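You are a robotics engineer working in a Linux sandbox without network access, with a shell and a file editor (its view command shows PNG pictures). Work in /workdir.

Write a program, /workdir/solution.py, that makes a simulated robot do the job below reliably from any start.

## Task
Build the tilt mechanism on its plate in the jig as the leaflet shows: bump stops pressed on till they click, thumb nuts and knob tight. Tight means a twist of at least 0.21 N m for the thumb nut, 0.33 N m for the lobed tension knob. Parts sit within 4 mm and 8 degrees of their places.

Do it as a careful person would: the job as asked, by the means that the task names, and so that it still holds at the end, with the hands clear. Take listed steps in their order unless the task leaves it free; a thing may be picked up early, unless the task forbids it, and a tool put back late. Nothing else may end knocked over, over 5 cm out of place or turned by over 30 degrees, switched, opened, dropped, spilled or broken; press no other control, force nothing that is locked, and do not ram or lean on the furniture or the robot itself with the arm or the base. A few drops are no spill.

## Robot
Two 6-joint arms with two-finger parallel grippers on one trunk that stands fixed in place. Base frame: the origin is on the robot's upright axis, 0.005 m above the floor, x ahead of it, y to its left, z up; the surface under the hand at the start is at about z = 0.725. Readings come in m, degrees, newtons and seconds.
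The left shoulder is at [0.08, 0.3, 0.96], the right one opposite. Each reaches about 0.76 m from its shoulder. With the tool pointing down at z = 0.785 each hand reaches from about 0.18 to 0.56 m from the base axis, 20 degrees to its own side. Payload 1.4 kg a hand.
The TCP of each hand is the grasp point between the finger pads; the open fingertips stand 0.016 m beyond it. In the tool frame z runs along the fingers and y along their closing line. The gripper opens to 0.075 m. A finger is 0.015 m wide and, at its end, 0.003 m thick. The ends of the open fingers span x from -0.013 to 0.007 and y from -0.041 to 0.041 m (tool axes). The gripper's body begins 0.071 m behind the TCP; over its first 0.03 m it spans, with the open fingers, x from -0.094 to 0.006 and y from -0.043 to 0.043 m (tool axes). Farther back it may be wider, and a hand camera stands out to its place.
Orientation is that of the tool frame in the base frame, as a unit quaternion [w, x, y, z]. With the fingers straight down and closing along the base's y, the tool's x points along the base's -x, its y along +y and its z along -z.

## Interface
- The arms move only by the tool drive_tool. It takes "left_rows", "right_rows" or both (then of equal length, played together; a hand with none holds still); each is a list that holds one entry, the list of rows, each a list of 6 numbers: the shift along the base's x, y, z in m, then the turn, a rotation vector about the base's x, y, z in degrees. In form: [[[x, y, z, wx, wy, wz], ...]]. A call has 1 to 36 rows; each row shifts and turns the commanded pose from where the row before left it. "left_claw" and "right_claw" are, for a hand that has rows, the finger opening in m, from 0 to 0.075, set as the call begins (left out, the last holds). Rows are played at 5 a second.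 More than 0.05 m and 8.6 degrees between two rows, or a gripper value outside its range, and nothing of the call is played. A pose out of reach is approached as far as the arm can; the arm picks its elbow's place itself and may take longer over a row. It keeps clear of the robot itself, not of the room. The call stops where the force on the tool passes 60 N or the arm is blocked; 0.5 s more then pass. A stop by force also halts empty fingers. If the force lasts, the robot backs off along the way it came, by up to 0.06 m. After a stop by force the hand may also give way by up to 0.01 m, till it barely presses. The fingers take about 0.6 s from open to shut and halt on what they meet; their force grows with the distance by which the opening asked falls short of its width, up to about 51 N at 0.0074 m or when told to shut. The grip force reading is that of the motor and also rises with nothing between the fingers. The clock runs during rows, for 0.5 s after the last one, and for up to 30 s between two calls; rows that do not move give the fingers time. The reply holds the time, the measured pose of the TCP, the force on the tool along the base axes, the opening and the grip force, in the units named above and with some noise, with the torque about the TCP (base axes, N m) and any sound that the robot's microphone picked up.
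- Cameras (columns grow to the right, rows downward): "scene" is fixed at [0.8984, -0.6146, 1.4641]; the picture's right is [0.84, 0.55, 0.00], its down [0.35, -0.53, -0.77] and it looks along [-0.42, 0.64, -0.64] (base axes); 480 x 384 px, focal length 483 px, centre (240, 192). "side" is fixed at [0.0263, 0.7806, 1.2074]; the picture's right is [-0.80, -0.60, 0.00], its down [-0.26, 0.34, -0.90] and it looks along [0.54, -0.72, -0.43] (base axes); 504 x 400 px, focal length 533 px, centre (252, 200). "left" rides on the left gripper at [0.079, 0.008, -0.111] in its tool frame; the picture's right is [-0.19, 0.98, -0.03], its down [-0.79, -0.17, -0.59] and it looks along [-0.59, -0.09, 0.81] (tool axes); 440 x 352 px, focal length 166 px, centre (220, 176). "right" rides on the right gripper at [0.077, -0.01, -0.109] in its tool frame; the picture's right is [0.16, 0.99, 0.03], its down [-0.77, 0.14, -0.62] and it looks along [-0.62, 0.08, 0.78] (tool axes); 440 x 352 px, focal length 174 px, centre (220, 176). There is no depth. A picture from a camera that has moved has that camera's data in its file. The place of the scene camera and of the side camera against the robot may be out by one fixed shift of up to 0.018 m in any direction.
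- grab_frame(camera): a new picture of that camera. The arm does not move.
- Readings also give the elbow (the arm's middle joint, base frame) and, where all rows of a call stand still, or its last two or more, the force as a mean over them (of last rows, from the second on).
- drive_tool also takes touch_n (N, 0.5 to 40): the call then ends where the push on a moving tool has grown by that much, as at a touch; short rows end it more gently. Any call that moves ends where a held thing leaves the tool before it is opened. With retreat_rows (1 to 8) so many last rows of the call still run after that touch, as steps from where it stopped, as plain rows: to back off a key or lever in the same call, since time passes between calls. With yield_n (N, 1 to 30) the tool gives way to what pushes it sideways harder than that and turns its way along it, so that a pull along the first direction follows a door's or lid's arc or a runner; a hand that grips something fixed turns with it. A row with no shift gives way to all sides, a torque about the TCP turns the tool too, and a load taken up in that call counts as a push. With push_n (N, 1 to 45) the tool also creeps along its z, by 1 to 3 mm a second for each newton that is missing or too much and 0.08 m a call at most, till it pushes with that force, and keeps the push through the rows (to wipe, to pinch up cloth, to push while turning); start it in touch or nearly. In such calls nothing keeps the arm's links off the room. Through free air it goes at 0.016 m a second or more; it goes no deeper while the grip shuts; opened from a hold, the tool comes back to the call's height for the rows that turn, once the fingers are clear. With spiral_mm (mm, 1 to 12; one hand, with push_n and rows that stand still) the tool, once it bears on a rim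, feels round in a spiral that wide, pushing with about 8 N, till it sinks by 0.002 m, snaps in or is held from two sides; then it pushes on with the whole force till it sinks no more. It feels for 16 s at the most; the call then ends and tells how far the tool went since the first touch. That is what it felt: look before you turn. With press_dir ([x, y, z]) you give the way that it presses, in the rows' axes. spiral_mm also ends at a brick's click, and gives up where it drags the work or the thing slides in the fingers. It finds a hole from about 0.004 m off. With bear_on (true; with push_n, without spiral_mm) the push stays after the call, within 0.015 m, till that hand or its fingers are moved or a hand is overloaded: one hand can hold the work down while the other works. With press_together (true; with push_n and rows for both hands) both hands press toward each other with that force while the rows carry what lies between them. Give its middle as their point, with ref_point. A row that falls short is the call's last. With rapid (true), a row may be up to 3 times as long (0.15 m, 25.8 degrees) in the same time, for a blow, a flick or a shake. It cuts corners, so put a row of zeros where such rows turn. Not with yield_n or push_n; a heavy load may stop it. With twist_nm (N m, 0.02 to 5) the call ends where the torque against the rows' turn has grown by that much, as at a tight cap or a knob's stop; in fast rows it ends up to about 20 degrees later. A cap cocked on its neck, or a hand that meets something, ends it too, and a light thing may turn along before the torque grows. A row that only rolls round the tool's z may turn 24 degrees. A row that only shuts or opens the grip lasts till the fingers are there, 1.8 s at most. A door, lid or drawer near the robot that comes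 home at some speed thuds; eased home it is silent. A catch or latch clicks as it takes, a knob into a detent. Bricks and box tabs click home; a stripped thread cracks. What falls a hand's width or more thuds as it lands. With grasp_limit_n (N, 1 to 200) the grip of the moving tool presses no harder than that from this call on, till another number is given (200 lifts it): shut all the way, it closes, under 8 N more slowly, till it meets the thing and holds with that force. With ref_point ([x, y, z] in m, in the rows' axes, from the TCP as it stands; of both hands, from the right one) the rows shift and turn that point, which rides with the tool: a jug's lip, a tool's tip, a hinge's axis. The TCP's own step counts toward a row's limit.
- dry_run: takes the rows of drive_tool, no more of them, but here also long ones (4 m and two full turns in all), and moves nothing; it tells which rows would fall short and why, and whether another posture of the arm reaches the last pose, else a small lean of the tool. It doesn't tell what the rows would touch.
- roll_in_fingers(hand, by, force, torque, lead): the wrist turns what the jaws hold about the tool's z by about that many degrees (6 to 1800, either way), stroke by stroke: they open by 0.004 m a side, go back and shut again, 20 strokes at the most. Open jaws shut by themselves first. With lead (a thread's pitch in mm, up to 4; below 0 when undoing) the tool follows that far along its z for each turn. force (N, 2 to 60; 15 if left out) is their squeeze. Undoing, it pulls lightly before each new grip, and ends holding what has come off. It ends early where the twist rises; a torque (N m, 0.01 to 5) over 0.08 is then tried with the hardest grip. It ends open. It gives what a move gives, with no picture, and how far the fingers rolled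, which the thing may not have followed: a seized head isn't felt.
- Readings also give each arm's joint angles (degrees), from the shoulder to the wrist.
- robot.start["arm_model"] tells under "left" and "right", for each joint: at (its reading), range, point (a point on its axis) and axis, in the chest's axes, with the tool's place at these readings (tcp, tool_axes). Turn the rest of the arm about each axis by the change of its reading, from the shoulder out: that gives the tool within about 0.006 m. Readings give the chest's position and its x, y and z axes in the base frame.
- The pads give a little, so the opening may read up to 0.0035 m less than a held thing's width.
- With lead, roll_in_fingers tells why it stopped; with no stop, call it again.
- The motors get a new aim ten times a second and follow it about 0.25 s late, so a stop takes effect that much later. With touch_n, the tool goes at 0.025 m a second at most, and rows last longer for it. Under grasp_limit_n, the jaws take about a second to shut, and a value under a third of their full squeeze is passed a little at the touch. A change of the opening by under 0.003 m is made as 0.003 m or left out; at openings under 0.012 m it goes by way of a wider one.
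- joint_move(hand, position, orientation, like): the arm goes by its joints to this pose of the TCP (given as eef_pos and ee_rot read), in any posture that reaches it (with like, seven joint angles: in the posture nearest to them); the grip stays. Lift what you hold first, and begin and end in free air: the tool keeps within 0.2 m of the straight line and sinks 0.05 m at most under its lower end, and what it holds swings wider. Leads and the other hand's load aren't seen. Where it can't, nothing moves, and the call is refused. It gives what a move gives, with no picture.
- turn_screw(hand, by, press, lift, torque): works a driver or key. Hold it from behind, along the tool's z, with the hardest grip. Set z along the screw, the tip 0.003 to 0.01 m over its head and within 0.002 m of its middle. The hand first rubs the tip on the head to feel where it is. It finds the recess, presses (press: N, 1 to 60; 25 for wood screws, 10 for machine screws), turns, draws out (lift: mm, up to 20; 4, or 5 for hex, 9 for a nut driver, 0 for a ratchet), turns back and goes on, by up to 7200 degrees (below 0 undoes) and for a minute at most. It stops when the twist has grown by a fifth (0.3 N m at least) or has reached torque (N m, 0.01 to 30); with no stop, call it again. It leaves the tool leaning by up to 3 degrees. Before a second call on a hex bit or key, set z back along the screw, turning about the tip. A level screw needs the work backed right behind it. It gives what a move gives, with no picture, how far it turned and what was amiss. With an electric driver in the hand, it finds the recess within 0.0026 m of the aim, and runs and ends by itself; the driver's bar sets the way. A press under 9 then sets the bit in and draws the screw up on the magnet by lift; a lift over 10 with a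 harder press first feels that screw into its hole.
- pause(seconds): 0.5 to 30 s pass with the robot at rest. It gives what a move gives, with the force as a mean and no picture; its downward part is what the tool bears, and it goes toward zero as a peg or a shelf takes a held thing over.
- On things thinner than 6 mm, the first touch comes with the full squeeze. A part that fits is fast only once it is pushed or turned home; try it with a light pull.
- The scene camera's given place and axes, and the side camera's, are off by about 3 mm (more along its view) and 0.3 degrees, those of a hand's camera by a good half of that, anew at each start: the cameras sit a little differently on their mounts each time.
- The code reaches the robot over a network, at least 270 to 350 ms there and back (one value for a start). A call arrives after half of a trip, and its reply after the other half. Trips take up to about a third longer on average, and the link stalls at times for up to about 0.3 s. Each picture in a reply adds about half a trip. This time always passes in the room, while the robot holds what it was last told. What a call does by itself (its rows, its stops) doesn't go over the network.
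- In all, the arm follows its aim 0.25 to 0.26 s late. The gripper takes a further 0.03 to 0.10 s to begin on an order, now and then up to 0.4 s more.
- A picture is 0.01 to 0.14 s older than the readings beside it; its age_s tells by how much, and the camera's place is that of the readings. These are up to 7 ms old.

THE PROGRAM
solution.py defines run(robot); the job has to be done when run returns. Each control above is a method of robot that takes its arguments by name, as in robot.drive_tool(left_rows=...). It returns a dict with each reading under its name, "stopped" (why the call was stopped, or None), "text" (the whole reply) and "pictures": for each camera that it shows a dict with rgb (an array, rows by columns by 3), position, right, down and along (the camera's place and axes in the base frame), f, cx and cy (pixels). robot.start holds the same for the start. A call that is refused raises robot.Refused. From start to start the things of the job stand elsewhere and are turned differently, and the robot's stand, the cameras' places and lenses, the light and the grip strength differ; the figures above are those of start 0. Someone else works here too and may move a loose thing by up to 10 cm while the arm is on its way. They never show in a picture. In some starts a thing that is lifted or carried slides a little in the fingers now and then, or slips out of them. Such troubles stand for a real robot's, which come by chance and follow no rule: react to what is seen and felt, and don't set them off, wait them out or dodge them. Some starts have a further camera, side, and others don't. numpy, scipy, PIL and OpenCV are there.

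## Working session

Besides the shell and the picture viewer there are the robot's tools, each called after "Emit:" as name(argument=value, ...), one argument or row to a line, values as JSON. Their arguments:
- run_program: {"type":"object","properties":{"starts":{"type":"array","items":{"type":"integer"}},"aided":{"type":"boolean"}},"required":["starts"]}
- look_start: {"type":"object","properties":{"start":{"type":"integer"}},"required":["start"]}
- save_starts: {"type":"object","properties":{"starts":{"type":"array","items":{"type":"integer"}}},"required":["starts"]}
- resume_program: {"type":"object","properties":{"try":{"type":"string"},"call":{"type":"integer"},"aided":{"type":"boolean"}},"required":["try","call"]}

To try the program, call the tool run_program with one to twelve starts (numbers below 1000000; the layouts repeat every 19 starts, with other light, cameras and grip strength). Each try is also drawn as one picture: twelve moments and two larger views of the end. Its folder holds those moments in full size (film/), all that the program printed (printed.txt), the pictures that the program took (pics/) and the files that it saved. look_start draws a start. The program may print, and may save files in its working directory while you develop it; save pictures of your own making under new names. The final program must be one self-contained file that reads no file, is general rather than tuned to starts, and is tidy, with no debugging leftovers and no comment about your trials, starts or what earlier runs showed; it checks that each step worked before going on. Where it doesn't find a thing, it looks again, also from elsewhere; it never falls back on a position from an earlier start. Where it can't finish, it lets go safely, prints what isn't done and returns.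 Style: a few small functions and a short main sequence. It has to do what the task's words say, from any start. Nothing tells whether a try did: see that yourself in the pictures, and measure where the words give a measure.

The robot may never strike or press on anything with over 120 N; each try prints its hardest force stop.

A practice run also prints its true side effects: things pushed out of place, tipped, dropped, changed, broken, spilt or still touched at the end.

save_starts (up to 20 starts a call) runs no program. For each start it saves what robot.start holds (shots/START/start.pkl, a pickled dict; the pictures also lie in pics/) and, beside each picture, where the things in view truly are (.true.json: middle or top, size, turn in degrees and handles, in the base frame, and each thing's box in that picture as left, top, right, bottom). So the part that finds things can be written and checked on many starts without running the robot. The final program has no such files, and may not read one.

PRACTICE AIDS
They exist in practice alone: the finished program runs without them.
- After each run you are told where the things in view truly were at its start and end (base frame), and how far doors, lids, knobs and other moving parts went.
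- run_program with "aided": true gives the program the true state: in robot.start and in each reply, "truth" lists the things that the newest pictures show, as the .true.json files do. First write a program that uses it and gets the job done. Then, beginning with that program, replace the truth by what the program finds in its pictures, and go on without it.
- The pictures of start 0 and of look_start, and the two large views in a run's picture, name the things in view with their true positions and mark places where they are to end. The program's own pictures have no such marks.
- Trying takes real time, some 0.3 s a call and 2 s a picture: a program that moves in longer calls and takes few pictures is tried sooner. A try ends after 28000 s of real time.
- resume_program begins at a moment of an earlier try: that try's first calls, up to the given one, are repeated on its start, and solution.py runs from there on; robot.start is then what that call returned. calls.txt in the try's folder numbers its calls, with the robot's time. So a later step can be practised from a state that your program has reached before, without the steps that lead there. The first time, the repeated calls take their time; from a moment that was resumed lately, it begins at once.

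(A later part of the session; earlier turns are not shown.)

Emit:
run_program(
  starts=[19,22,23,25,26,27,29,30,32,37],
  aided=false,
)

```text
start 19: the program ran to its end; ended at 3849 s after 1521 calls; force stops 0; side effects: none; picture: runs/016_start19/film.png
truly, at the start (base frame, m): saddle bush middle [0.402, 0.288, 0.736], turned 88.0 degrees; saddle bush middle [0.613, 0.298, 0.748], turned 118.0 degrees; pivot pin middle [0.484, 0.367, 0.756], turned -86.0 degrees; small spring middle [0.414, 0.116, 0.733], turned 56.0 degrees; height lever rod middle [0.547, 0.428, 0.756], turned -86.0 degrees; spacer sleeve middle [0.539, 0.275, 0.752], turned 7.0 degrees; spacer sleeve middle [0.512, 0.227, 0.752], turned 34.0 degrees; spacer sleeve middle [0.614, 0.24, 0.752], turned 105.0 degrees; spacer sleeve middle [0.662, 0.148, 0.752], turned 53.0 degrees; mechanism cover middle [0.562, -0.205, 0.764], turned 79.0 degrees; tension spring middle [0.713, -0.093, 0.757], turned 16.0 degrees; thrust disc middle [0.65, -0.146, 0.747], turned -86.0 degrees; bump stop middle [0.483, 0.219, 0.745], turned -165.0 degrees; bump stop middle [0.431, 0.075, 0.745], turned -120.0 degrees; thumb nut middle [0.428, -0.154, 0.732], turned -58.0 degrees; thumb nut middle [0.444, -0.073, 0.744], turned 139.0 degrees
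truly, at the end (base frame, m): saddle bush middle [0.367, -0.017, 0.752], turned 104.0 degrees; saddle bush middle [0.424, -0.003, 0.752], turned 104.0 degrees; pivot pin middle [0.395, -0.01, 0.756], turned -76.0 degrees; small spring middle [0.398, 0.028, 0.747], turned 116.0 degrees; height lever rod middle [0.433, 0.04, 0.756], turned -76.0 degrees; spacer sleeve middle [0.349, 0.063, 0.756], turned -47.0 degrees; spacer sleeve middle [0.389, -0.097, 0.756], turned 47.0 degrees; spacer sleeve middle [0.443, -0.083, 0.756], turned 172.0 degrees; spacer sleeve middle [0.402, 0.077, 0.756], turned 177.0 degrees; mechanism cover middle [0.396, -0.009, 0.785], turned -76.0 degrees; tension spring middle [0.592, -0.153, 0.757], turned 26.0 degrees; thrust disc middle [0.539, -0.216, 0.747], turned -76.0 degrees; bump stop middle [0.376, -0.052, 0.752], turned -62.0 degrees; bump stop middle [0.433, -0.037, 0.752], turned 167.0 degrees; thumb nut middle [0.442, -0.084, 0.783], turned -157.0 degrees; thumb nut middle [0.403, 0.077, 0.781], turned 32.0 degrees

start 22: the program ran to its end; ended at 3040 s after 1185 calls; force stops 0; side effects: none; picture: runs/016_start22/film.png
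truly, at the start (base frame, m): saddle bush middle [0.481, 0.227, 0.746], turned -160.0 degrees; saddle bush middle [0.403, 0.153, 0.746], turned 166.0 degrees; pivot pin middle [0.481, 0.326, 0.753], turned 88.0 degrees; small spring middle [0.683, 0.346, 0.742], turned -148.0 degrees; height lever rod middle [0.549, 0.381, 0.753], turned -92.0 degrees; spacer sleeve middle [0.672, 0.288, 0.749], turned 96.0 degrees; spacer sleeve middle [0.553, 0.236, 0.749], turned 38.0 degrees; spacer sleeve middle [0.638, 0.173, 0.749], turned -69.0 degrees; spacer sleeve middle [0.634, 0.082, 0.749], turned -102.0 degrees; mechanism cover middle [0.508, -0.223, 0.761], turned 88.0 degrees; tension spring middle [0.67, -0.126, 0.754], turned 106.0 degrees; thrust disc middle [0.594, -0.196, 0.745], turned -92.0 degrees; bump stop middle [0.379, 0.197, 0.733], turned -169.0 degrees; bump stop middle [0.422, 0.261, 0.743], turned 134.0 degrees; thumb nut middle [0.4, 0.004, 0.741], turned 102.0 degrees; thumb nut middle [0.38, -0.127, 0.729], turned -12.0 degrees
truly, at the end (base frame, m): saddle bush middle [0.463, 0.042, 0.75], turned 83.0 degrees; saddle bush middle [0.522, 0.036, 0.75], turned -96.0 degrees; pivot pin middle [0.494, 0.039, 0.754], turned 84.0 degrees; height lever rod middle [0.545, 0.074, 0.755], turned -96.0 degrees; spacer sleeve middle [0.529, 0.118, 0.753], turned 159.0 degrees; spacer sleeve middle [0.511, -0.045, 0.753], turned -2.0 degrees; spacer sleeve middle [0.456, -0.039, 0.753], turned 64.0 degrees; spacer sleeve middle [0.474, 0.124, 0.753], turned 57.0 degrees; mechanism cover middle [0.493, 0.039, 0.783], turned -97.0 degrees; tension spring middle [0.488, 0.003, 0.791], turned -37.0 degrees; thrust disc middle [0.489, 0.005, 0.815],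 turned -95.0 degrees; bump stop middle [0.518, 0.001, 0.749], turned -16.0 degrees; bump stop middle [0.46, 0.008, 0.749], turned -18.0 degrees; thumb nut middle [0.529, 0.118, 0.778], turned 86.0 degrees; thumb nut middle [0.475, 0.124, 0.778], turned 144.0 degrees; thumb nut middle [0.511, -0.045, 0.778], turned -48.0 degrees

start 23: the program ran to its end; ended at 4345 s after 1677 calls; force stops 0; side effects: none; picture: runs/016_start23/film.png
truly, at the start (base frame, m): saddle bush middle [0.427, 0.203, 0.752], turned 29.0 degrees; saddle bush middle [0.403, 0.155, 0.752], turned -93.0 degrees; pivot pin middle [0.47, 0.3, 0.76], turned -90.0 degrees; small spring middle [0.407, 0.086, 0.749], turned 146.0 degrees; height lever rod middle [0.536, 0.356, 0.76], turned -90.0 degrees; spacer sleeve middle [0.377, 0.238, 0.745], turned 29.0 degrees; spacer sleeve middle [0.531, 0.188, 0.756], turned -46.0 degrees; spacer sleeve middle [0.66, 0.184, 0.756], turned 113.0 degrees; spacer sleeve middle [0.621, -0.054, 0.756], turned 167.0 degrees; mechanism cover middle [0.494, -0.239, 0.768], turned 96.0 degrees; tension spring middle [0.646, 0.08, 0.761], turned -90.0 degrees; thrust disc middle [0.598, -0.219, 0.751], turned -90.0 degrees; bump stop middle [0.442, 0.152, 0.749], turned -159.0 degrees; bump stop middle [0.628, 0.268, 0.749], turned 101.0 degrees; thumb nut middle [0.399, -0.161, 0.748], turned 67.0 degrees; thumb nut middle [0.381, -0.027, 0.739], turned -135.0 degrees
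truly, at the end (base frame, m): saddle bush middle [0.463, 0.015, 0.756], turned 77.0 degrees; saddle bush middle [0.52, 0.001, 0.756], turned -103.0 degrees; pivot pin middle [0.49, 0.008, 0.76], turned -103.0 degrees; height lever rod middle [0.547, 0.035, 0.762], turned -103.0 degrees; spacer sleeve middle [0.446, -0.066, 0.76], turned -134.0 degrees; spacer sleeve middle [0.484, 0.094, 0.76], turned -58.0 degrees; spacer sleeve middle [0.537, 0.081, 0.76], turned 54.0 degrees; spacer sleeve middle [0.499, -0.079, 0.76], turned 175.0 degrees; mechanism cover middle [0.491, 0.008, 0.789], turned -103.0 degrees; tension spring middle [0.484, -0.025, 0.798], turned 93.0 degrees; thrust disc middle [0.484, -0.027, 0.822], turned -102.0 degrees; bump stop middle [0.455, -0.02, 0.756], turned -61.0 degrees; bump stop middle [0.512, -0.033, 0.756], turned 48.0 degrees; thumb nut middle [0.537, 0.081, 0.785], turned -116.0 degrees; thumb nut middle [0.446, -0.066, 0.785], turned 113.0 degrees; thumb nut middle [0.483, 0.094, 0.785], turned 144.0 degrees

start 25: the program ran to its end; ended at 2722 s after 1082 calls; force stops 0; side effects: none; picture: runs/016_start25/film.png
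truly, at the start (base frame, m): saddle bush middle [0.64, 0.251, 0.758], turned -172.0 degrees; saddle bush middle [0.554, 0.21, 0.758], turned -155.0 degrees; pivot pin middle [0.467, 0.295, 0.766], turned -87.0 degrees; small spring middle [0.414, 0.079, 0.754], turned 49.0 degrees; height lever rod middle [0.53, 0.355, 0.766], turned -87.0 degrees; spacer sleeve middle [0.528, 0.164, 0.762], turned -139.0 degrees; spacer sleeve middle [0.416, 0.215, 0.762], turned -55.0 degrees; spacer sleeve middle [0.621, 0.204, 0.762], turned 35.0 degrees; spacer sleeve middle [0.646, 0.178, 0.762], turned 143.0 degrees; mechanism cover middle [0.525, -0.236, 0.773], turned 95.0 degrees; tension spring middle [0.681, 0.088, 0.767], turned 172.0 degrees; thrust disc middle [0.624, -0.214, 0.757], turned -87.0 degrees; bump stop middle [0.406, 0.16, 0.755], turned 142.0 degrees; bump stop middle [0.666, 0.29, 0.755], turned -163.0 degrees; thumb nut middle [0.444, -0.18, 0.753], turned -3.0 degrees; thumb nut middle [0.418, -0.106, 0.753], turned 141.0 degrees
truly, at the end (base frame, m): saddle bush middle [0.474, 0.024, 0.763], turned -104.0 degrees; saddle bush middle [0.53, 0.011, 0.762], turned -104.0 degrees; pivot pin middle [0.503, 0.017, 0.766], turned -103.0 degrees; small spring middle [0.508, 0.044, 0.758], turned 63.0 degrees; height lever rod middle [0.557, 0.044, 0.768], turned -104.0 degrees; spacer sleeve middle [0.455, -0.055, 0.766], turned 53.0 degrees; spacer sleeve middle [0.496, 0.103, 0.766], turned -19.0 degrees; spacer sleeve middle [0.549, 0.09, 0.766], turned -138.0 degrees; spacer sleeve middle [0.509, -0.069, 0.766], turned 81.0 degrees; mechanism cover middle [0.502, 0.017, 0.795], turned -104.0 degrees; tension spring middle [0.494, -0.016,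 0.803], turned 82.0 degrees; thrust disc middle [0.493, -0.017, 0.827], turned 60.0 degrees; bump stop middle [0.522, -0.024, 0.761], turned -71.0 degrees; bump stop middle [0.465, -0.01, 0.761], turned 179.0 degrees; thumb nut middle [0.509, -0.069, 0.79], turned 74.0 degrees; thumb nut middle [0.495, 0.103, 0.79], turned -138.0 degrees

start 26: the program ran to its end; ended at 3335 s after 1321 calls; force stops 0; side effects: none; picture: runs/016_start26/film.png
truly, at the start (base frame, m): saddle bush middle [0.395, -0.236, 0.743], turned 43.0 degrees; saddle bush middle [0.371, -0.007, 0.731], turned -42.0 degrees; pivot pin middle [0.485, 0.171, 0.75], turned -96.0 degrees; small spring middle [0.692, 0.176, 0.739], turned -58.0 degrees; height lever rod middle [0.554, 0.218, 0.75], turned -96.0 degrees; spacer sleeve middle [0.65, 0.147, 0.746], turned -159.0 degrees; spacer sleeve middle [0.47, 0.063, 0.746], turned -50.0 degrees; spacer sleeve middle [0.669, -0.139, 0.735], turned -154.0 degrees; spacer sleeve middle [0.685, 0.038, 0.735], turned 178.0 degrees; mechanism cover middle [0.46, -0.37, 0.755], turned -34.0 degrees; tension spring middle [0.655, -0.007, 0.751], turned 105.0 degrees; thrust disc middle [0.555, -0.336, 0.742], turned -96.0 degrees; bump stop middle [0.389, 0.074, 0.732], turned 177.0 degrees; bump stop middle [0.659, 0.192, 0.74], turned 158.0 degrees; thumb nut middle [0.358, -0.142, 0.727], turned -123.0 degrees; thumb nut middle [0.351, -0.202, 0.727], turned -32.0 degrees
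truly, at the end (base frame, m): saddle bush middle [0.498, -0.102, 0.749], turned 82.0 degrees; saddle bush middle [0.442, -0.095, 0.748], turned 82.0 degrees; pivot pin middle [0.47, -0.098, 0.752], turned -98.0 degrees; small spring middle [0.473, -0.072, 0.743], turned -122.0 degrees; height lever rod middle [0.522, -0.067, 0.752], turned -98.0 degrees; spacer sleeve middle [0.455, -0.017, 0.75], turned -168.0 degrees; spacer sleeve middle [0.434, -0.173, 0.75], turned -80.0 degrees; spacer sleeve middle [0.486, -0.18, 0.75], turned 48.0 degrees; spacer sleeve middle [0.507, -0.024, 0.75], turned 97.0 degrees; mechanism cover middle [0.471, -0.098, 0.778], turned -97.0 degrees; tension spring middle [0.467, -0.131, 0.787], turned 105.0 degrees; thrust disc middle [0.467, -0.132, 0.809], turned -97.0 degrees; bump stop middle [0.438, -0.128, 0.746], turned 27.0 degrees; bump stop middle [0.494, -0.135, 0.746], turned 69.0 degrees; thumb nut middle [0.455, -0.017, 0.774], turned 83.0 degrees; thumb nut middle [0.434, -0.173, 0.774], turned 6.0 degrees

start 27: the program ran to its end; ended at 3175 s after 1244 calls; force stops 0; side effects: none; picture: runs/016_start27/film.png
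truly, at the start (base frame, m): saddle bush middle [0.686, 0.198, 0.759], turned 73.0 degrees; saddle bush middle [0.565, 0.167, 0.759], turned 55.0 degrees; pivot pin middle [0.494, 0.227, 0.766], turned 83.0 degrees; small spring middle [0.588, 0.195, 0.755], turned -179.0 degrees; height lever rod middle [0.565, 0.274, 0.766], turned -97.0 degrees; spacer sleeve middle [0.474, 0.083, 0.762], turned -154.0 degrees; spacer sleeve middle [0.609, 0.21, 0.762], turned 150.0 degrees; spacer sleeve middle [0.677, 0.106, 0.762], turned -20.0 degrees; spacer sleeve middle [0.651, 0.077, 0.762], turned -121.0 degrees; mechanism cover middle [0.469, -0.278, 0.774], turned 81.0 degrees; tension spring middle [0.62, -0.038, 0.767], turned -129.0 degrees; thrust disc middle [0.557, -0.289, 0.758], turned -97.0 degrees; bump stop middle [0.374, -0.004, 0.744], turned -60.0 degrees; bump stop middle [0.711, 0.151, 0.744], turned 33.0 degrees; thumb nut middle [0.379, -0.188, 0.754], turned -173.0 degrees; thumb nut middle [0.383, -0.1, 0.754], turned -122.0 degrees
truly, at the end (base frame, m): saddle bush middle [0.454, -0.047, 0.762], turned 80.0 degrees; saddle bush middle [0.511, -0.056, 0.762], turned 80.0 degrees; pivot pin middle [0.483, -0.052, 0.766], turned 80.0 degrees; height lever rod middle [0.533, -0.021, 0.768], turned -100.0 degrees; spacer sleeve middle [0.442, -0.125, 0.766], turned 73.0 degrees; spacer sleeve middle [0.523, 0.022, 0.766], turned -46.0 degrees; spacer sleeve middle [0.471, 0.032, 0.766], turned -93.0 degrees; spacer sleeve middle [0.496, -0.135, 0.766], turned -171.0 degrees; mechanism cover middle [0.483, -0.052, 0.795], turned -100.0 degrees; tension spring middle [0.477, -0.084, 0.803], turned 152.0 degrees; thrust disc middle [0.477,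 -0.085, 0.826], turned -69.0 degrees; bump stop middle [0.449, -0.08, 0.762], turned 147.0 degrees; thumb nut middle [0.47, 0.032, 0.79], turned 16.0 degrees; thumb nut middle [0.523, 0.023, 0.79], turned -8.0 degrees; thumb nut middle [0.443, -0.126, 0.79], turned 0.0 degrees; thumb nut middle [0.495, -0.135, 0.79], turned -155.0 degrees

start 29: the program ran to its end; ended at 3451 s after 1332 calls; force stops 0; side effects: none; picture: runs/016_start29/film.png
truly, at the start (base frame, m): saddle bush middle [0.564, 0.186, 0.753], turned 153.0 degrees; saddle bush middle [0.415, -0.003, 0.742], turned -169.0 degrees; pivot pin middle [0.49, 0.309, 0.76], turned -85.0 degrees; small spring middle [0.636, 0.332, 0.749], turned 135.0 degrees; height lever rod middle [0.547, 0.369, 0.76], turned -85.0 degrees; spacer sleeve middle [0.497, 0.263, 0.756], turned 77.0 degrees; spacer sleeve middle [0.624, 0.273, 0.756], turned 4.0 degrees; spacer sleeve middle [0.665, 0.231, 0.756], turned 78.0 degrees; spacer sleeve middle [0.668, -0.012, 0.756], turned 53.0 degrees; mechanism cover middle [0.551, -0.207, 0.768], turned 101.0 degrees; tension spring middle [0.719, -0.097, 0.761], turned 24.0 degrees; thrust disc middle [0.656, -0.172, 0.752], turned -85.0 degrees; bump stop middle [0.442, 0.163, 0.75], turned -104.0 degrees; bump stop middle [0.466, 0.245, 0.75], turned 102.0 degrees; thumb nut middle [0.445, 0.077, 0.748], turned 76.0 degrees; thumb nut middle [0.444, -0.171, 0.737], turned 96.0 degrees
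truly, at the end (base frame, m): saddle bush middle [0.558, 0.04, 0.757], turned -87.0 degrees; saddle bush middle [0.502, 0.037, 0.757], turned -87.0 degrees; pivot pin middle [0.53, 0.039, 0.76], turned -87.0 degrees; height lever rod middle [0.575, 0.078, 0.762], turned -88.0 degrees; spacer sleeve middle [0.502, 0.116, 0.76], turned 90.0 degrees; spacer sleeve middle [0.553, 0.118, 0.76], turned -151.0 degrees; spacer sleeve middle [0.56, -0.039, 0.76], turned 3.0 degrees; spacer sleeve middle [0.508, -0.04, 0.76], turned 66.0 degrees; mechanism cover middle [0.53, 0.038, 0.788], turned -88.0 degrees; tension spring middle [0.531, 0.005, 0.796], turned 59.0 degrees; thrust disc middle [0.531, 0.006, 0.819], turned 123.0 degrees; bump stop middle [0.56, 0.006, 0.756], turned -60.0 degrees; bump stop middle [0.504, 0.004, 0.756], turned 51.0 degrees; thumb nut middle [0.553, 0.118, 0.784], turned 125.0 degrees; thumb nut middle [0.501, 0.116, 0.784], turned 52.0 degrees; thumb nut middle [0.507, -0.041, 0.784], turned 126.0 degrees

start 30: the program ran to its end; ended at 2820 s after 1110 calls; force stops 0; side effects: none; picture: runs/016_start30/film.png
truly, at the start (base frame, m): saddle bush middle [0.678, 0.283, 0.75], turned 78.0 degrees; saddle bush middle [0.395, 0.137, 0.75], turned 51.0 degrees; pivot pin middle [0.47, 0.362, 0.758], turned 90.0 degrees; small spring middle [0.414, 0.212, 0.747], turned 20.0 degrees; height lever rod middle [0.536, 0.418, 0.758], turned -90.0 degrees; spacer sleeve middle [0.652, 0.328, 0.754], turned -148.0 degrees; spacer sleeve middle [0.546, 0.241, 0.754], turned 0.0 degrees; spacer sleeve middle [0.635, 0.169, 0.754], turned -73.0 degrees; spacer sleeve middle [0.65, -0.071, 0.754], turned -135.0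 degrees; mechanism cover middle [0.515, -0.166, 0.766], turned -112.0 degrees; tension spring middle [0.625, 0.21, 0.759], turned 158.0 degrees; thrust disc middle [0.597, -0.158, 0.749], turned 117.0 degrees; bump stop middle [0.379, 0.183, 0.735], turned -32.0 degrees; bump stop middle [0.45, 0.259, 0.747], turned -152.0 degrees; thumb nut middle [0.392, -0.061, 0.746], turned -173.0 degrees; thumb nut middle [0.437, -0.16, 0.746], turned -143.0 degrees
truly, at the end (base frame, m): saddle bush middle [0.456, 0.071, 0.754], turned -90.0 degrees; saddle bush middle [0.515, 0.071, 0.754], turned 90.0 degrees; pivot pin middle [0.485, 0.071, 0.758], turned 90.0 degrees; height lever rod middle [0.532, 0.111, 0.76], turned -90.0 degrees; spacer sleeve middle [0.513, 0.154, 0.758], turned -152.0 degrees; spacer sleeve middle [0.459, 0.153, 0.758], turned 60.0 degrees; spacer sleeve middle [0.514, -0.011, 0.758], turned 112.0 degrees; spacer sleeve middle [0.459, -0.011, 0.758], turned -72.0 degrees; mechanism cover middle [0.486, 0.071, 0.787], turned -90.0 degrees; tension spring middle [0.487, 0.035, 0.796], turned 132.0 degrees; thrust disc middle [0.487, 0.035, 0.82], turned -32.0 degrees; bump stop middle [0.516, 0.036, 0.754], turned -167.0 degrees; bump stop middle [0.457, 0.036, 0.754], turned -119.0 degrees; thumb nut middle [0.458, 0.153, 0.783], turned 144.0 degrees; thumb nut middle [0.514, -0.011, 0.783], turned 89.0 degrees; thumb nut middle [0.513, 0.153, 0.783], turned -25.0 degrees

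start 32: the program ran to its end; ended at 3645 s after 1625 calls; force stops 0; side effects: none; picture: runs/016_start32/film.png
truly, at the start (base frame, m): saddle bush middle [0.484, 0.063, 0.749], turned -3.0 degrees; saddle bush middle [0.435, 0.019, 0.749], turned 89.0 degrees; pivot pin middle [0.493, 0.195, 0.756], turned -89.0 degrees; height lever rod middle [0.557, 0.252, 0.756], turned -89.0 degrees; spacer sleeve middle [0.499, 0.092, 0.753], turned -164.0 degrees; spacer sleeve middle [0.425, -0.026, 0.753], turned 52.0 degrees; spacer sleeve middle [0.704, -0.069, 0.753], turned 116.0 degrees; spacer sleeve middle [0.727, -0.131, 0.733], turned -77.0 degrees; mechanism cover middle [0.553, -0.32, 0.764], turned 98.0 degrees; tension spring middle [0.624, 0.12, 0.757], turned -122.0 degrees; thrust disc middle [0.629, -0.313, 0.748], turned -112.0 degrees; bump stop middle [0.424, 0.092, 0.746], turned -162.0 degrees; bump stop middle [0.556, 0.077, 0.746], turned -146.0 degrees; thumb nut middle [0.632, -0.404, 0.744], turned -94.0 degrees; thumb nut middle [0.449, -0.293, 0.744], turned -124.0 degrees; thumb nut middle [0.475, -0.55, 0.733], turned -156.0 degrees
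truly, at the end (base frame, m): saddle bush middle [0.49, -0.079, 0.754], turned -93.0 degrees; saddle bush middle [0.547, -0.082, 0.753], turned 88.0 degrees; pivot pin middle [0.521, -0.08, 0.757], turned -93.0 degrees; height lever rod middle [0.567, -0.043, 0.758], turned -92.0 degrees; spacer sleeve middle [0.494, 0.0, 0.756], turned -136.0 degrees; spacer sleeve middle [0.489, -0.162, 0.756], turned 48.0 degrees; spacer sleeve middle [0.543, -0.163, 0.756], turned 32.0 degrees; spacer sleeve middle [0.549, -0.001, 0.756], turned 143.0 degrees; mechanism cover middle [0.519, -0.08, 0.785], turned -92.0 degrees; tension spring middle [0.517, -0.116, 0.794], turned 23.0 degrees; thrust disc middle [0.518, -0.116, 0.817], turned -115.0 degrees; bump stop middle [0.489, -0.115, 0.752], turned 121.0 degrees; bump stop middle [0.546, -0.117, 0.752], turned 25.0 degrees; thumb nut middle [0.543, -0.163, 0.781], turned 151.0 degrees; thumb nut middle [0.548, -0.001, 0.781], turned -155.0 degrees; thumb nut middle [0.489, -0.161, 0.781], turned 119.0 degrees

start 37: the program ran to its end; ended at 2713 s after 1051 calls; force stops 0; side effects: none; picture: runs/016_start37/film.png
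truly, at the start (base frame, m): saddle bush middle [0.351, 0.048, 0.749], turned 173.0 degrees; saddle bush middle [0.376, -0.141, 0.76], turned -137.0 degrees; pivot pin middle [0.457, 0.231, 0.768], turned -91.0 degrees; small spring middle [0.642, 0.178, 0.756], turned -108.0 degrees; height lever rod middle [0.525, 0.287, 0.768], turned -91.0 degrees; spacer sleeve middle [0.491, 0.081, 0.764], turned -58.0 degrees; spacer sleeve middle [0.52, 0.217, 0.764], turned 172.0 degrees; spacer sleeve middle [0.674, -0.108, 0.752], turned 31.0 degrees; spacer sleeve middle [0.596, 0.045, 0.764], turned -102.0 degrees; mechanism cover middle [0.476, -0.308, 0.776], turned 66.0 degrees; tension spring middle [0.63, -0.068, 0.769], turned 4.0 degrees; thrust disc middle [0.574, -0.294, 0.759], turned -91.0 degrees; bump stop middle [0.61, 0.191, 0.757], turned 97.0 degrees; bump stop middle [0.387, 0.132, 0.757], turned -128.0 degrees; thumb nut middle [0.356, -0.192, 0.744], turned -154.0 degrees; thumb nut middle [0.393, -0.25, 0.755], turned -161.0 degrees
truly, at the end (base frame, m): saddle bush middle [0.442, -0.054, 0.765], turned -91.0 degrees; saddle bush middle [0.5, -0.055, 0.766], turned -91.0 degrees; pivot pin middle [0.471, -0.054, 0.769], turned -91.0 degrees; small spring middle [0.472, -0.027, 0.76], turned -151.0 degrees; height lever rod middle [0.521, -0.016, 0.77], turned -91.0 degrees; spacer sleeve middle [0.442, -0.137, 0.768], turned 141.0 degrees; spacer sleeve middle [0.446, 0.029, 0.768], turned 176.0 degrees; spacer sleeve middle [0.5, 0.028, 0.768], turned -40.0 degrees; spacer sleeve middle [0.498, -0.138, 0.768], turned -122.0 degrees; mechanism cover middle [0.471, -0.055, 0.797], turned -91.0 degrees; tension spring middle [0.471, -0.09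, 0.806], turned -65.0 degrees; thrust disc middle [0.471, -0.09, 0.83], turned -105.0 degrees; bump stop middle [0.5, -0.091, 0.763], turned 153.0 degrees; bump stop middle [0.441, -0.09, 0.763], turned -165.0 degrees; thumb nut middle [0.501, 0.027, 0.793], turned -34.0 degrees; thumb nut middle [0.446, 0.028, 0.793], turned 102.0 degrees
```

```bash
cd /workdir && cat dev/sm && dev/sm 016 | cut -c1-220 | head -150
```

```text
#!/usr/bin/env python3
"summary of runs: sm 013 [starts]"
import sys,glob,re
for d in sorted(glob.glob(f'/workdir/runs/{sys.argv[1]}_*'),key=lambda d:int(re.findall(r'start(\d+)',d)[0])):
    if sys.argv[2:] and re.findall(r'start(\d+)',d)[0] not in sys.argv[2:]: continue
    o=[];last=None;L=open(d+'/log.txt').read().strip().split('\n')
    for l in L:
        w=l.split()
        if 'checkpoint' in l and w[0].isdigit(): o.append(f'{w[4]}@{w[0]}');cpu=' '.join(w[5:])
        elif 'FAILED' in l and (w[0],w[5:])!=last: o.append(f'[{w[0]} '+' '.join(w[6:])+']');last=w[0],w[5:]
        elif '> survey' in l: o.append('S')
        elif '> set_aside' in l: o.append('a')
        elif 'Way(none)' in l and o[-1:]!=['NONE']: o.append('NONE')
        elif 'left the tool' in l: o.append(f'SLIP@{w[0]}')
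        elif 'thud' in l or 'crack' in l: o.append(f'{w[-1].upper()}@{w[0]}')
    print(d.split('/')[-1],' '.join(o),'|',cpu,'|',L[-1][:100],'\n')
016_start19 S survey@57 a a a a a [147 bump stop is not where it was] S a a S pulled@323 s0@355 [403 bump stop does not click] [451 bump stop does not click] s1@484 s2@507 s3@528 s4@549 s5@601 a s6@642 s7@664 s8@691 s9@7

016_start22 S survey@54 a [76 thumb nut is not where it was] S a a a S pulled@270 s0@292 s1@315 s2@338 a s3@380 s4@401 s5@425 a s6@464 s7@490 s8@518 s9@542 s10@566 s11@595 s12@683 s13@770 s14@874 s15@1020 s16@1054 s17@10

016_start23 S survey@57 a a a a a S pulled@224 [278 bump stop does not click] [281 bump stop lies otherwise than thought] [283 bump stop lies otherwise than thought] s0@308 [356 bump stop does not click] s1@387 s2@408 s3

016_start25 S survey@54 a a a a S pulled@199 s0@250 s1@274 s2@301 a s3@345 s4@370 s5@391 s6@411 s7@440 s8@470 s9@492 s10@519 s11@548 s12@627 s13@700 s14@785 s15@916 s16@945 s17@972 s18@1056 | cpu 106 rss 314 | 1082  2721

016_start26 S survey@56 a a a a a a [165 bump stop lies otherwise than thought] [167 bump stop lies otherwise than thought] a a S pulled@274 s0@298 s1@319 s2@343 a [364 saddle bush is not where it was] S s3@441 s4@464 a 

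016_start27 S survey@57 a a a [116 bump stop lies otherwise than thought] a [140 bump stop lies otherwise than thought] [143 bump stop lies otherwise than thought] a S pulled@235 s0@259 s1@289 s2@314 a s3@369 s4@392 s5@4

016_start29 S survey@54 a a a [108 bump stop is not where it was] S a a [202 saddle bush lies otherwise than thought] [204 saddle bush lies otherwise than thought] a S pulled@297 s0@322 s1@347 s2@372 a s3@412 s4@436 s5@4

016_start30 S survey@54 a a a a a S pulled@214 s0@237 s1@260 s2@282 SLIP@291 a [292 saddle bush has slipped out] S a s3@393 s4@414 s5@435 s6@456 s7@478 s8@502 s9@524 s10@548 s11@576 s12@659 s13@748 s14@844 s15@966 s16@99

016_start32 S survey@66 S a a a a S pulled@308 s0@331 s1@361 s2@383 a [405 saddle bush lies otherwise than thought] a [427 saddle bush lies otherwise than thought] [430 saddle bush lies otherwise than thought] S S [556 s

016_start37 S survey@56 a a a a a S pulled@226 s0@257 s1@286 s2@309 s3@341 s4@364 s5@387 s6@410 s7@434 s8@460 s9@482 a s10@524 s11@554 s12@629 s13@699 s14@784 s15@902 s16@927 s17@951 s18@1020 | cpu 113 rss 311 | 1051  27
```

```bash
cd /workdir && dev/sm 016
```

```text
016_start19 S survey@57 a a a a a [147 bump stop is not where it was] S a a S pulled@323 s0@355 [403 bump stop does not click] [451 bump stop does not click] s1@484 s2@507 s3@528 s4@549 s5@601 a s6@642 s7@664 s8@691 s9@713 s10@735 [1012 mechanism cover does not go on] s11@1323 s12@1402 s13@1484 | cpu 170 rss 324 | exp.TimeUp 

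016_start22 S survey@54 a [76 thumb nut is not where it was] S a a a S pulled@270 s0@292 s1@315 s2@338 a s3@380 s4@401 s5@425 a s6@464 s7@490 s8@518 s9@542 s10@566 s11@595 s12@683 s13@770 s14@874 s15@1020 s16@1054 s17@1078 s18@1155 | cpu 137 rss 333 | 1185  3040  l cross 14r [-265.9  370.2  192.3] err [ 0.3  0.3 -0.8  0.3  0.1 -0.1] F [ 3.  1. -0.] g 

016_start23 S survey@57 a a a a a S pulled@224 [278 bump stop does not click] [281 bump stop lies otherwise than thought] [283 bump stop lies otherwise than thought] s0@308 [356 bump stop does not click] s1@387 s2@408 s3@430 s4@452 s5@480 a s6@520 s7@542 s8@565 s9@587 s10@609 s11@639 s12@708 s13@781 [907 thumb nut does not go on] [1036 thumb nut does not go on] [1044 thumb nut lies otherwise than thought] S s14@1185 S [1357 thumb nut does not go on] s15@1494 s16@1527 s17@1553 s18@1651 | cpu 136 rss 311 | 1677  4344  l cross 15r [-312.3  376.5  191.8] err [ 0.8  0.9 -1.7  0.6  0.6  0.1] F [3. 2. 0.] gap  

016_start25 S survey@54 a a a a S pulled@199 s0@250 s1@274 s2@301 a s3@345 s4@370 s5@391 s6@411 s7@440 s8@470 s9@492 s10@519 s11@548 s12@627 s13@700 s14@785 s15@916 s16@945 s17@972 s18@1056 | cpu 106 rss 314 | 1082  2721  l cross 16r [-331.5  356.6  191.9] err [ 0.8 -3.3 -2.1  0.2 -0.2  0. ] F [3. 1. 0.] gap  

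016_start26 S survey@56 a a a a a a [165 bump stop lies otherwise than thought] [167 bump stop lies otherwise than thought] a a S pulled@274 s0@298 s1@319 s2@343 a [364 saddle bush is not where it was] S s3@441 s4@464 a a s5@520 s6@543 s7@589 a s8@632 s9@656 a s10@696 s11@726 s12@805 a s13@901 s14@1002 s15@1156 s16@1187 s17@1212 s18@1301 | cpu 171 rss 330 | 1321  3335  r cross 26r [-156.7 -365.4  200.6] err [ 2.   0.3 -1.4  0.2 -0.4  0.6] F [ 2. -1.  0.] g 

016_start27 S survey@57 a a a [116 bump stop lies otherwise than thought] a [140 bump stop lies otherwise than thought] [143 bump stop lies otherwise than thought] a S pulled@235 s0@259 s1@289 s2@314 a s3@369 s4@392 s5@414 a s6@455 s7@481 s8@506 s9@534 s10@560 s11@590 s12@684 s13@772 s14@882 s15@1089 s16@1116 s17@1142 s18@1226 | cpu 134 rss 320 | 1244  3175  r cross 19r [-160.9 -429.6  199.4] err [ 1.5  0.5  0.2 -0.2 -0.2  0.3] F [-3.  3. -2.] g 

016_start29 S survey@54 a a a [108 bump stop is not where it was] S a a [202 saddle bush lies otherwise than thought] [204 saddle bush lies otherwise than thought] a S pulled@297 s0@322 s1@347 s2@372 a s3@412 s4@436 s5@472 s6@494 s7@524 s8@549 s9@572 s10@598 s11@633 s12@725 s13@896 s14@1010 s15@1168 s16@1193 s17@1215 a s18@1313 | cpu 163 rss 323 | 1332  3451  l cross 18r [-265.9  431.9  203.1] err [ 1.5 -3.1  0.4 -0.1 -0.2 -0.5] F [5. 1. 0.] gap  

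016_start30 S survey@54 a a a a a S pulled@214 s0@237 s1@260 s2@282 SLIP@291 a [292 saddle bush has slipped out] S a s3@393 s4@414 s5@435 s6@456 s7@478 s8@502 s9@524 s10@548 s11@576 s12@659 s13@748 s14@844 s15@966 s16@992 s17@1018 s18@1090 | cpu 158 rss 316 | 1110  2820  l cross 13r [-206.5  364.6  189.7] err [ 2.  -0.5 -3.3  0.8  0.2 -0. ] F [5. 3. 2.] gap  

016_start32 S survey@66 S a a a a S pulled@308 s0@331 s1@361 s2@383 a [405 saddle bush lies otherwise than thought] a [427 saddle bush lies otherwise than thought] [430 saddle bush lies otherwise than thought] S S [556 saddle bush lies otherwise than thought] [559 saddle bush lies otherwise than thought] a s3@600 s4@624 s5@647 s6@667 s7@693 s8@720 s9@745 a s10@794 s11@824 s12@900 a s13@992 s14@1096 s15@1240 s16@1279 s17@1303 S S S S S [1604 tension knob could not be fitted] | cpu 230 rss 350 | 1625  3645  r cross 16r [-246.2 -359.7  197.7] err [ 1.8  0.6  1.5 -0.4  0.3  0.1] F [ 3. -1.  2.] g 

016_start37 S survey@56 a a a a a S pulled@226 s0@257 s1@286 s2@309 s3@341 s4@364 s5@387 s6@410 s7@434 s8@460 s9@482 a s10@524 s11@554 s12@629 s13@699 s14@784 s15@902 s16@927 s17@951 s18@1020 | cpu 113 rss 311 | 1051  2713  r cross 20r [-214.  -386.3  191. ] err [ 2.5 -1.  -1.2 -0.1 -0.5  0.4] F [ 5. -2. -1.] g 
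```

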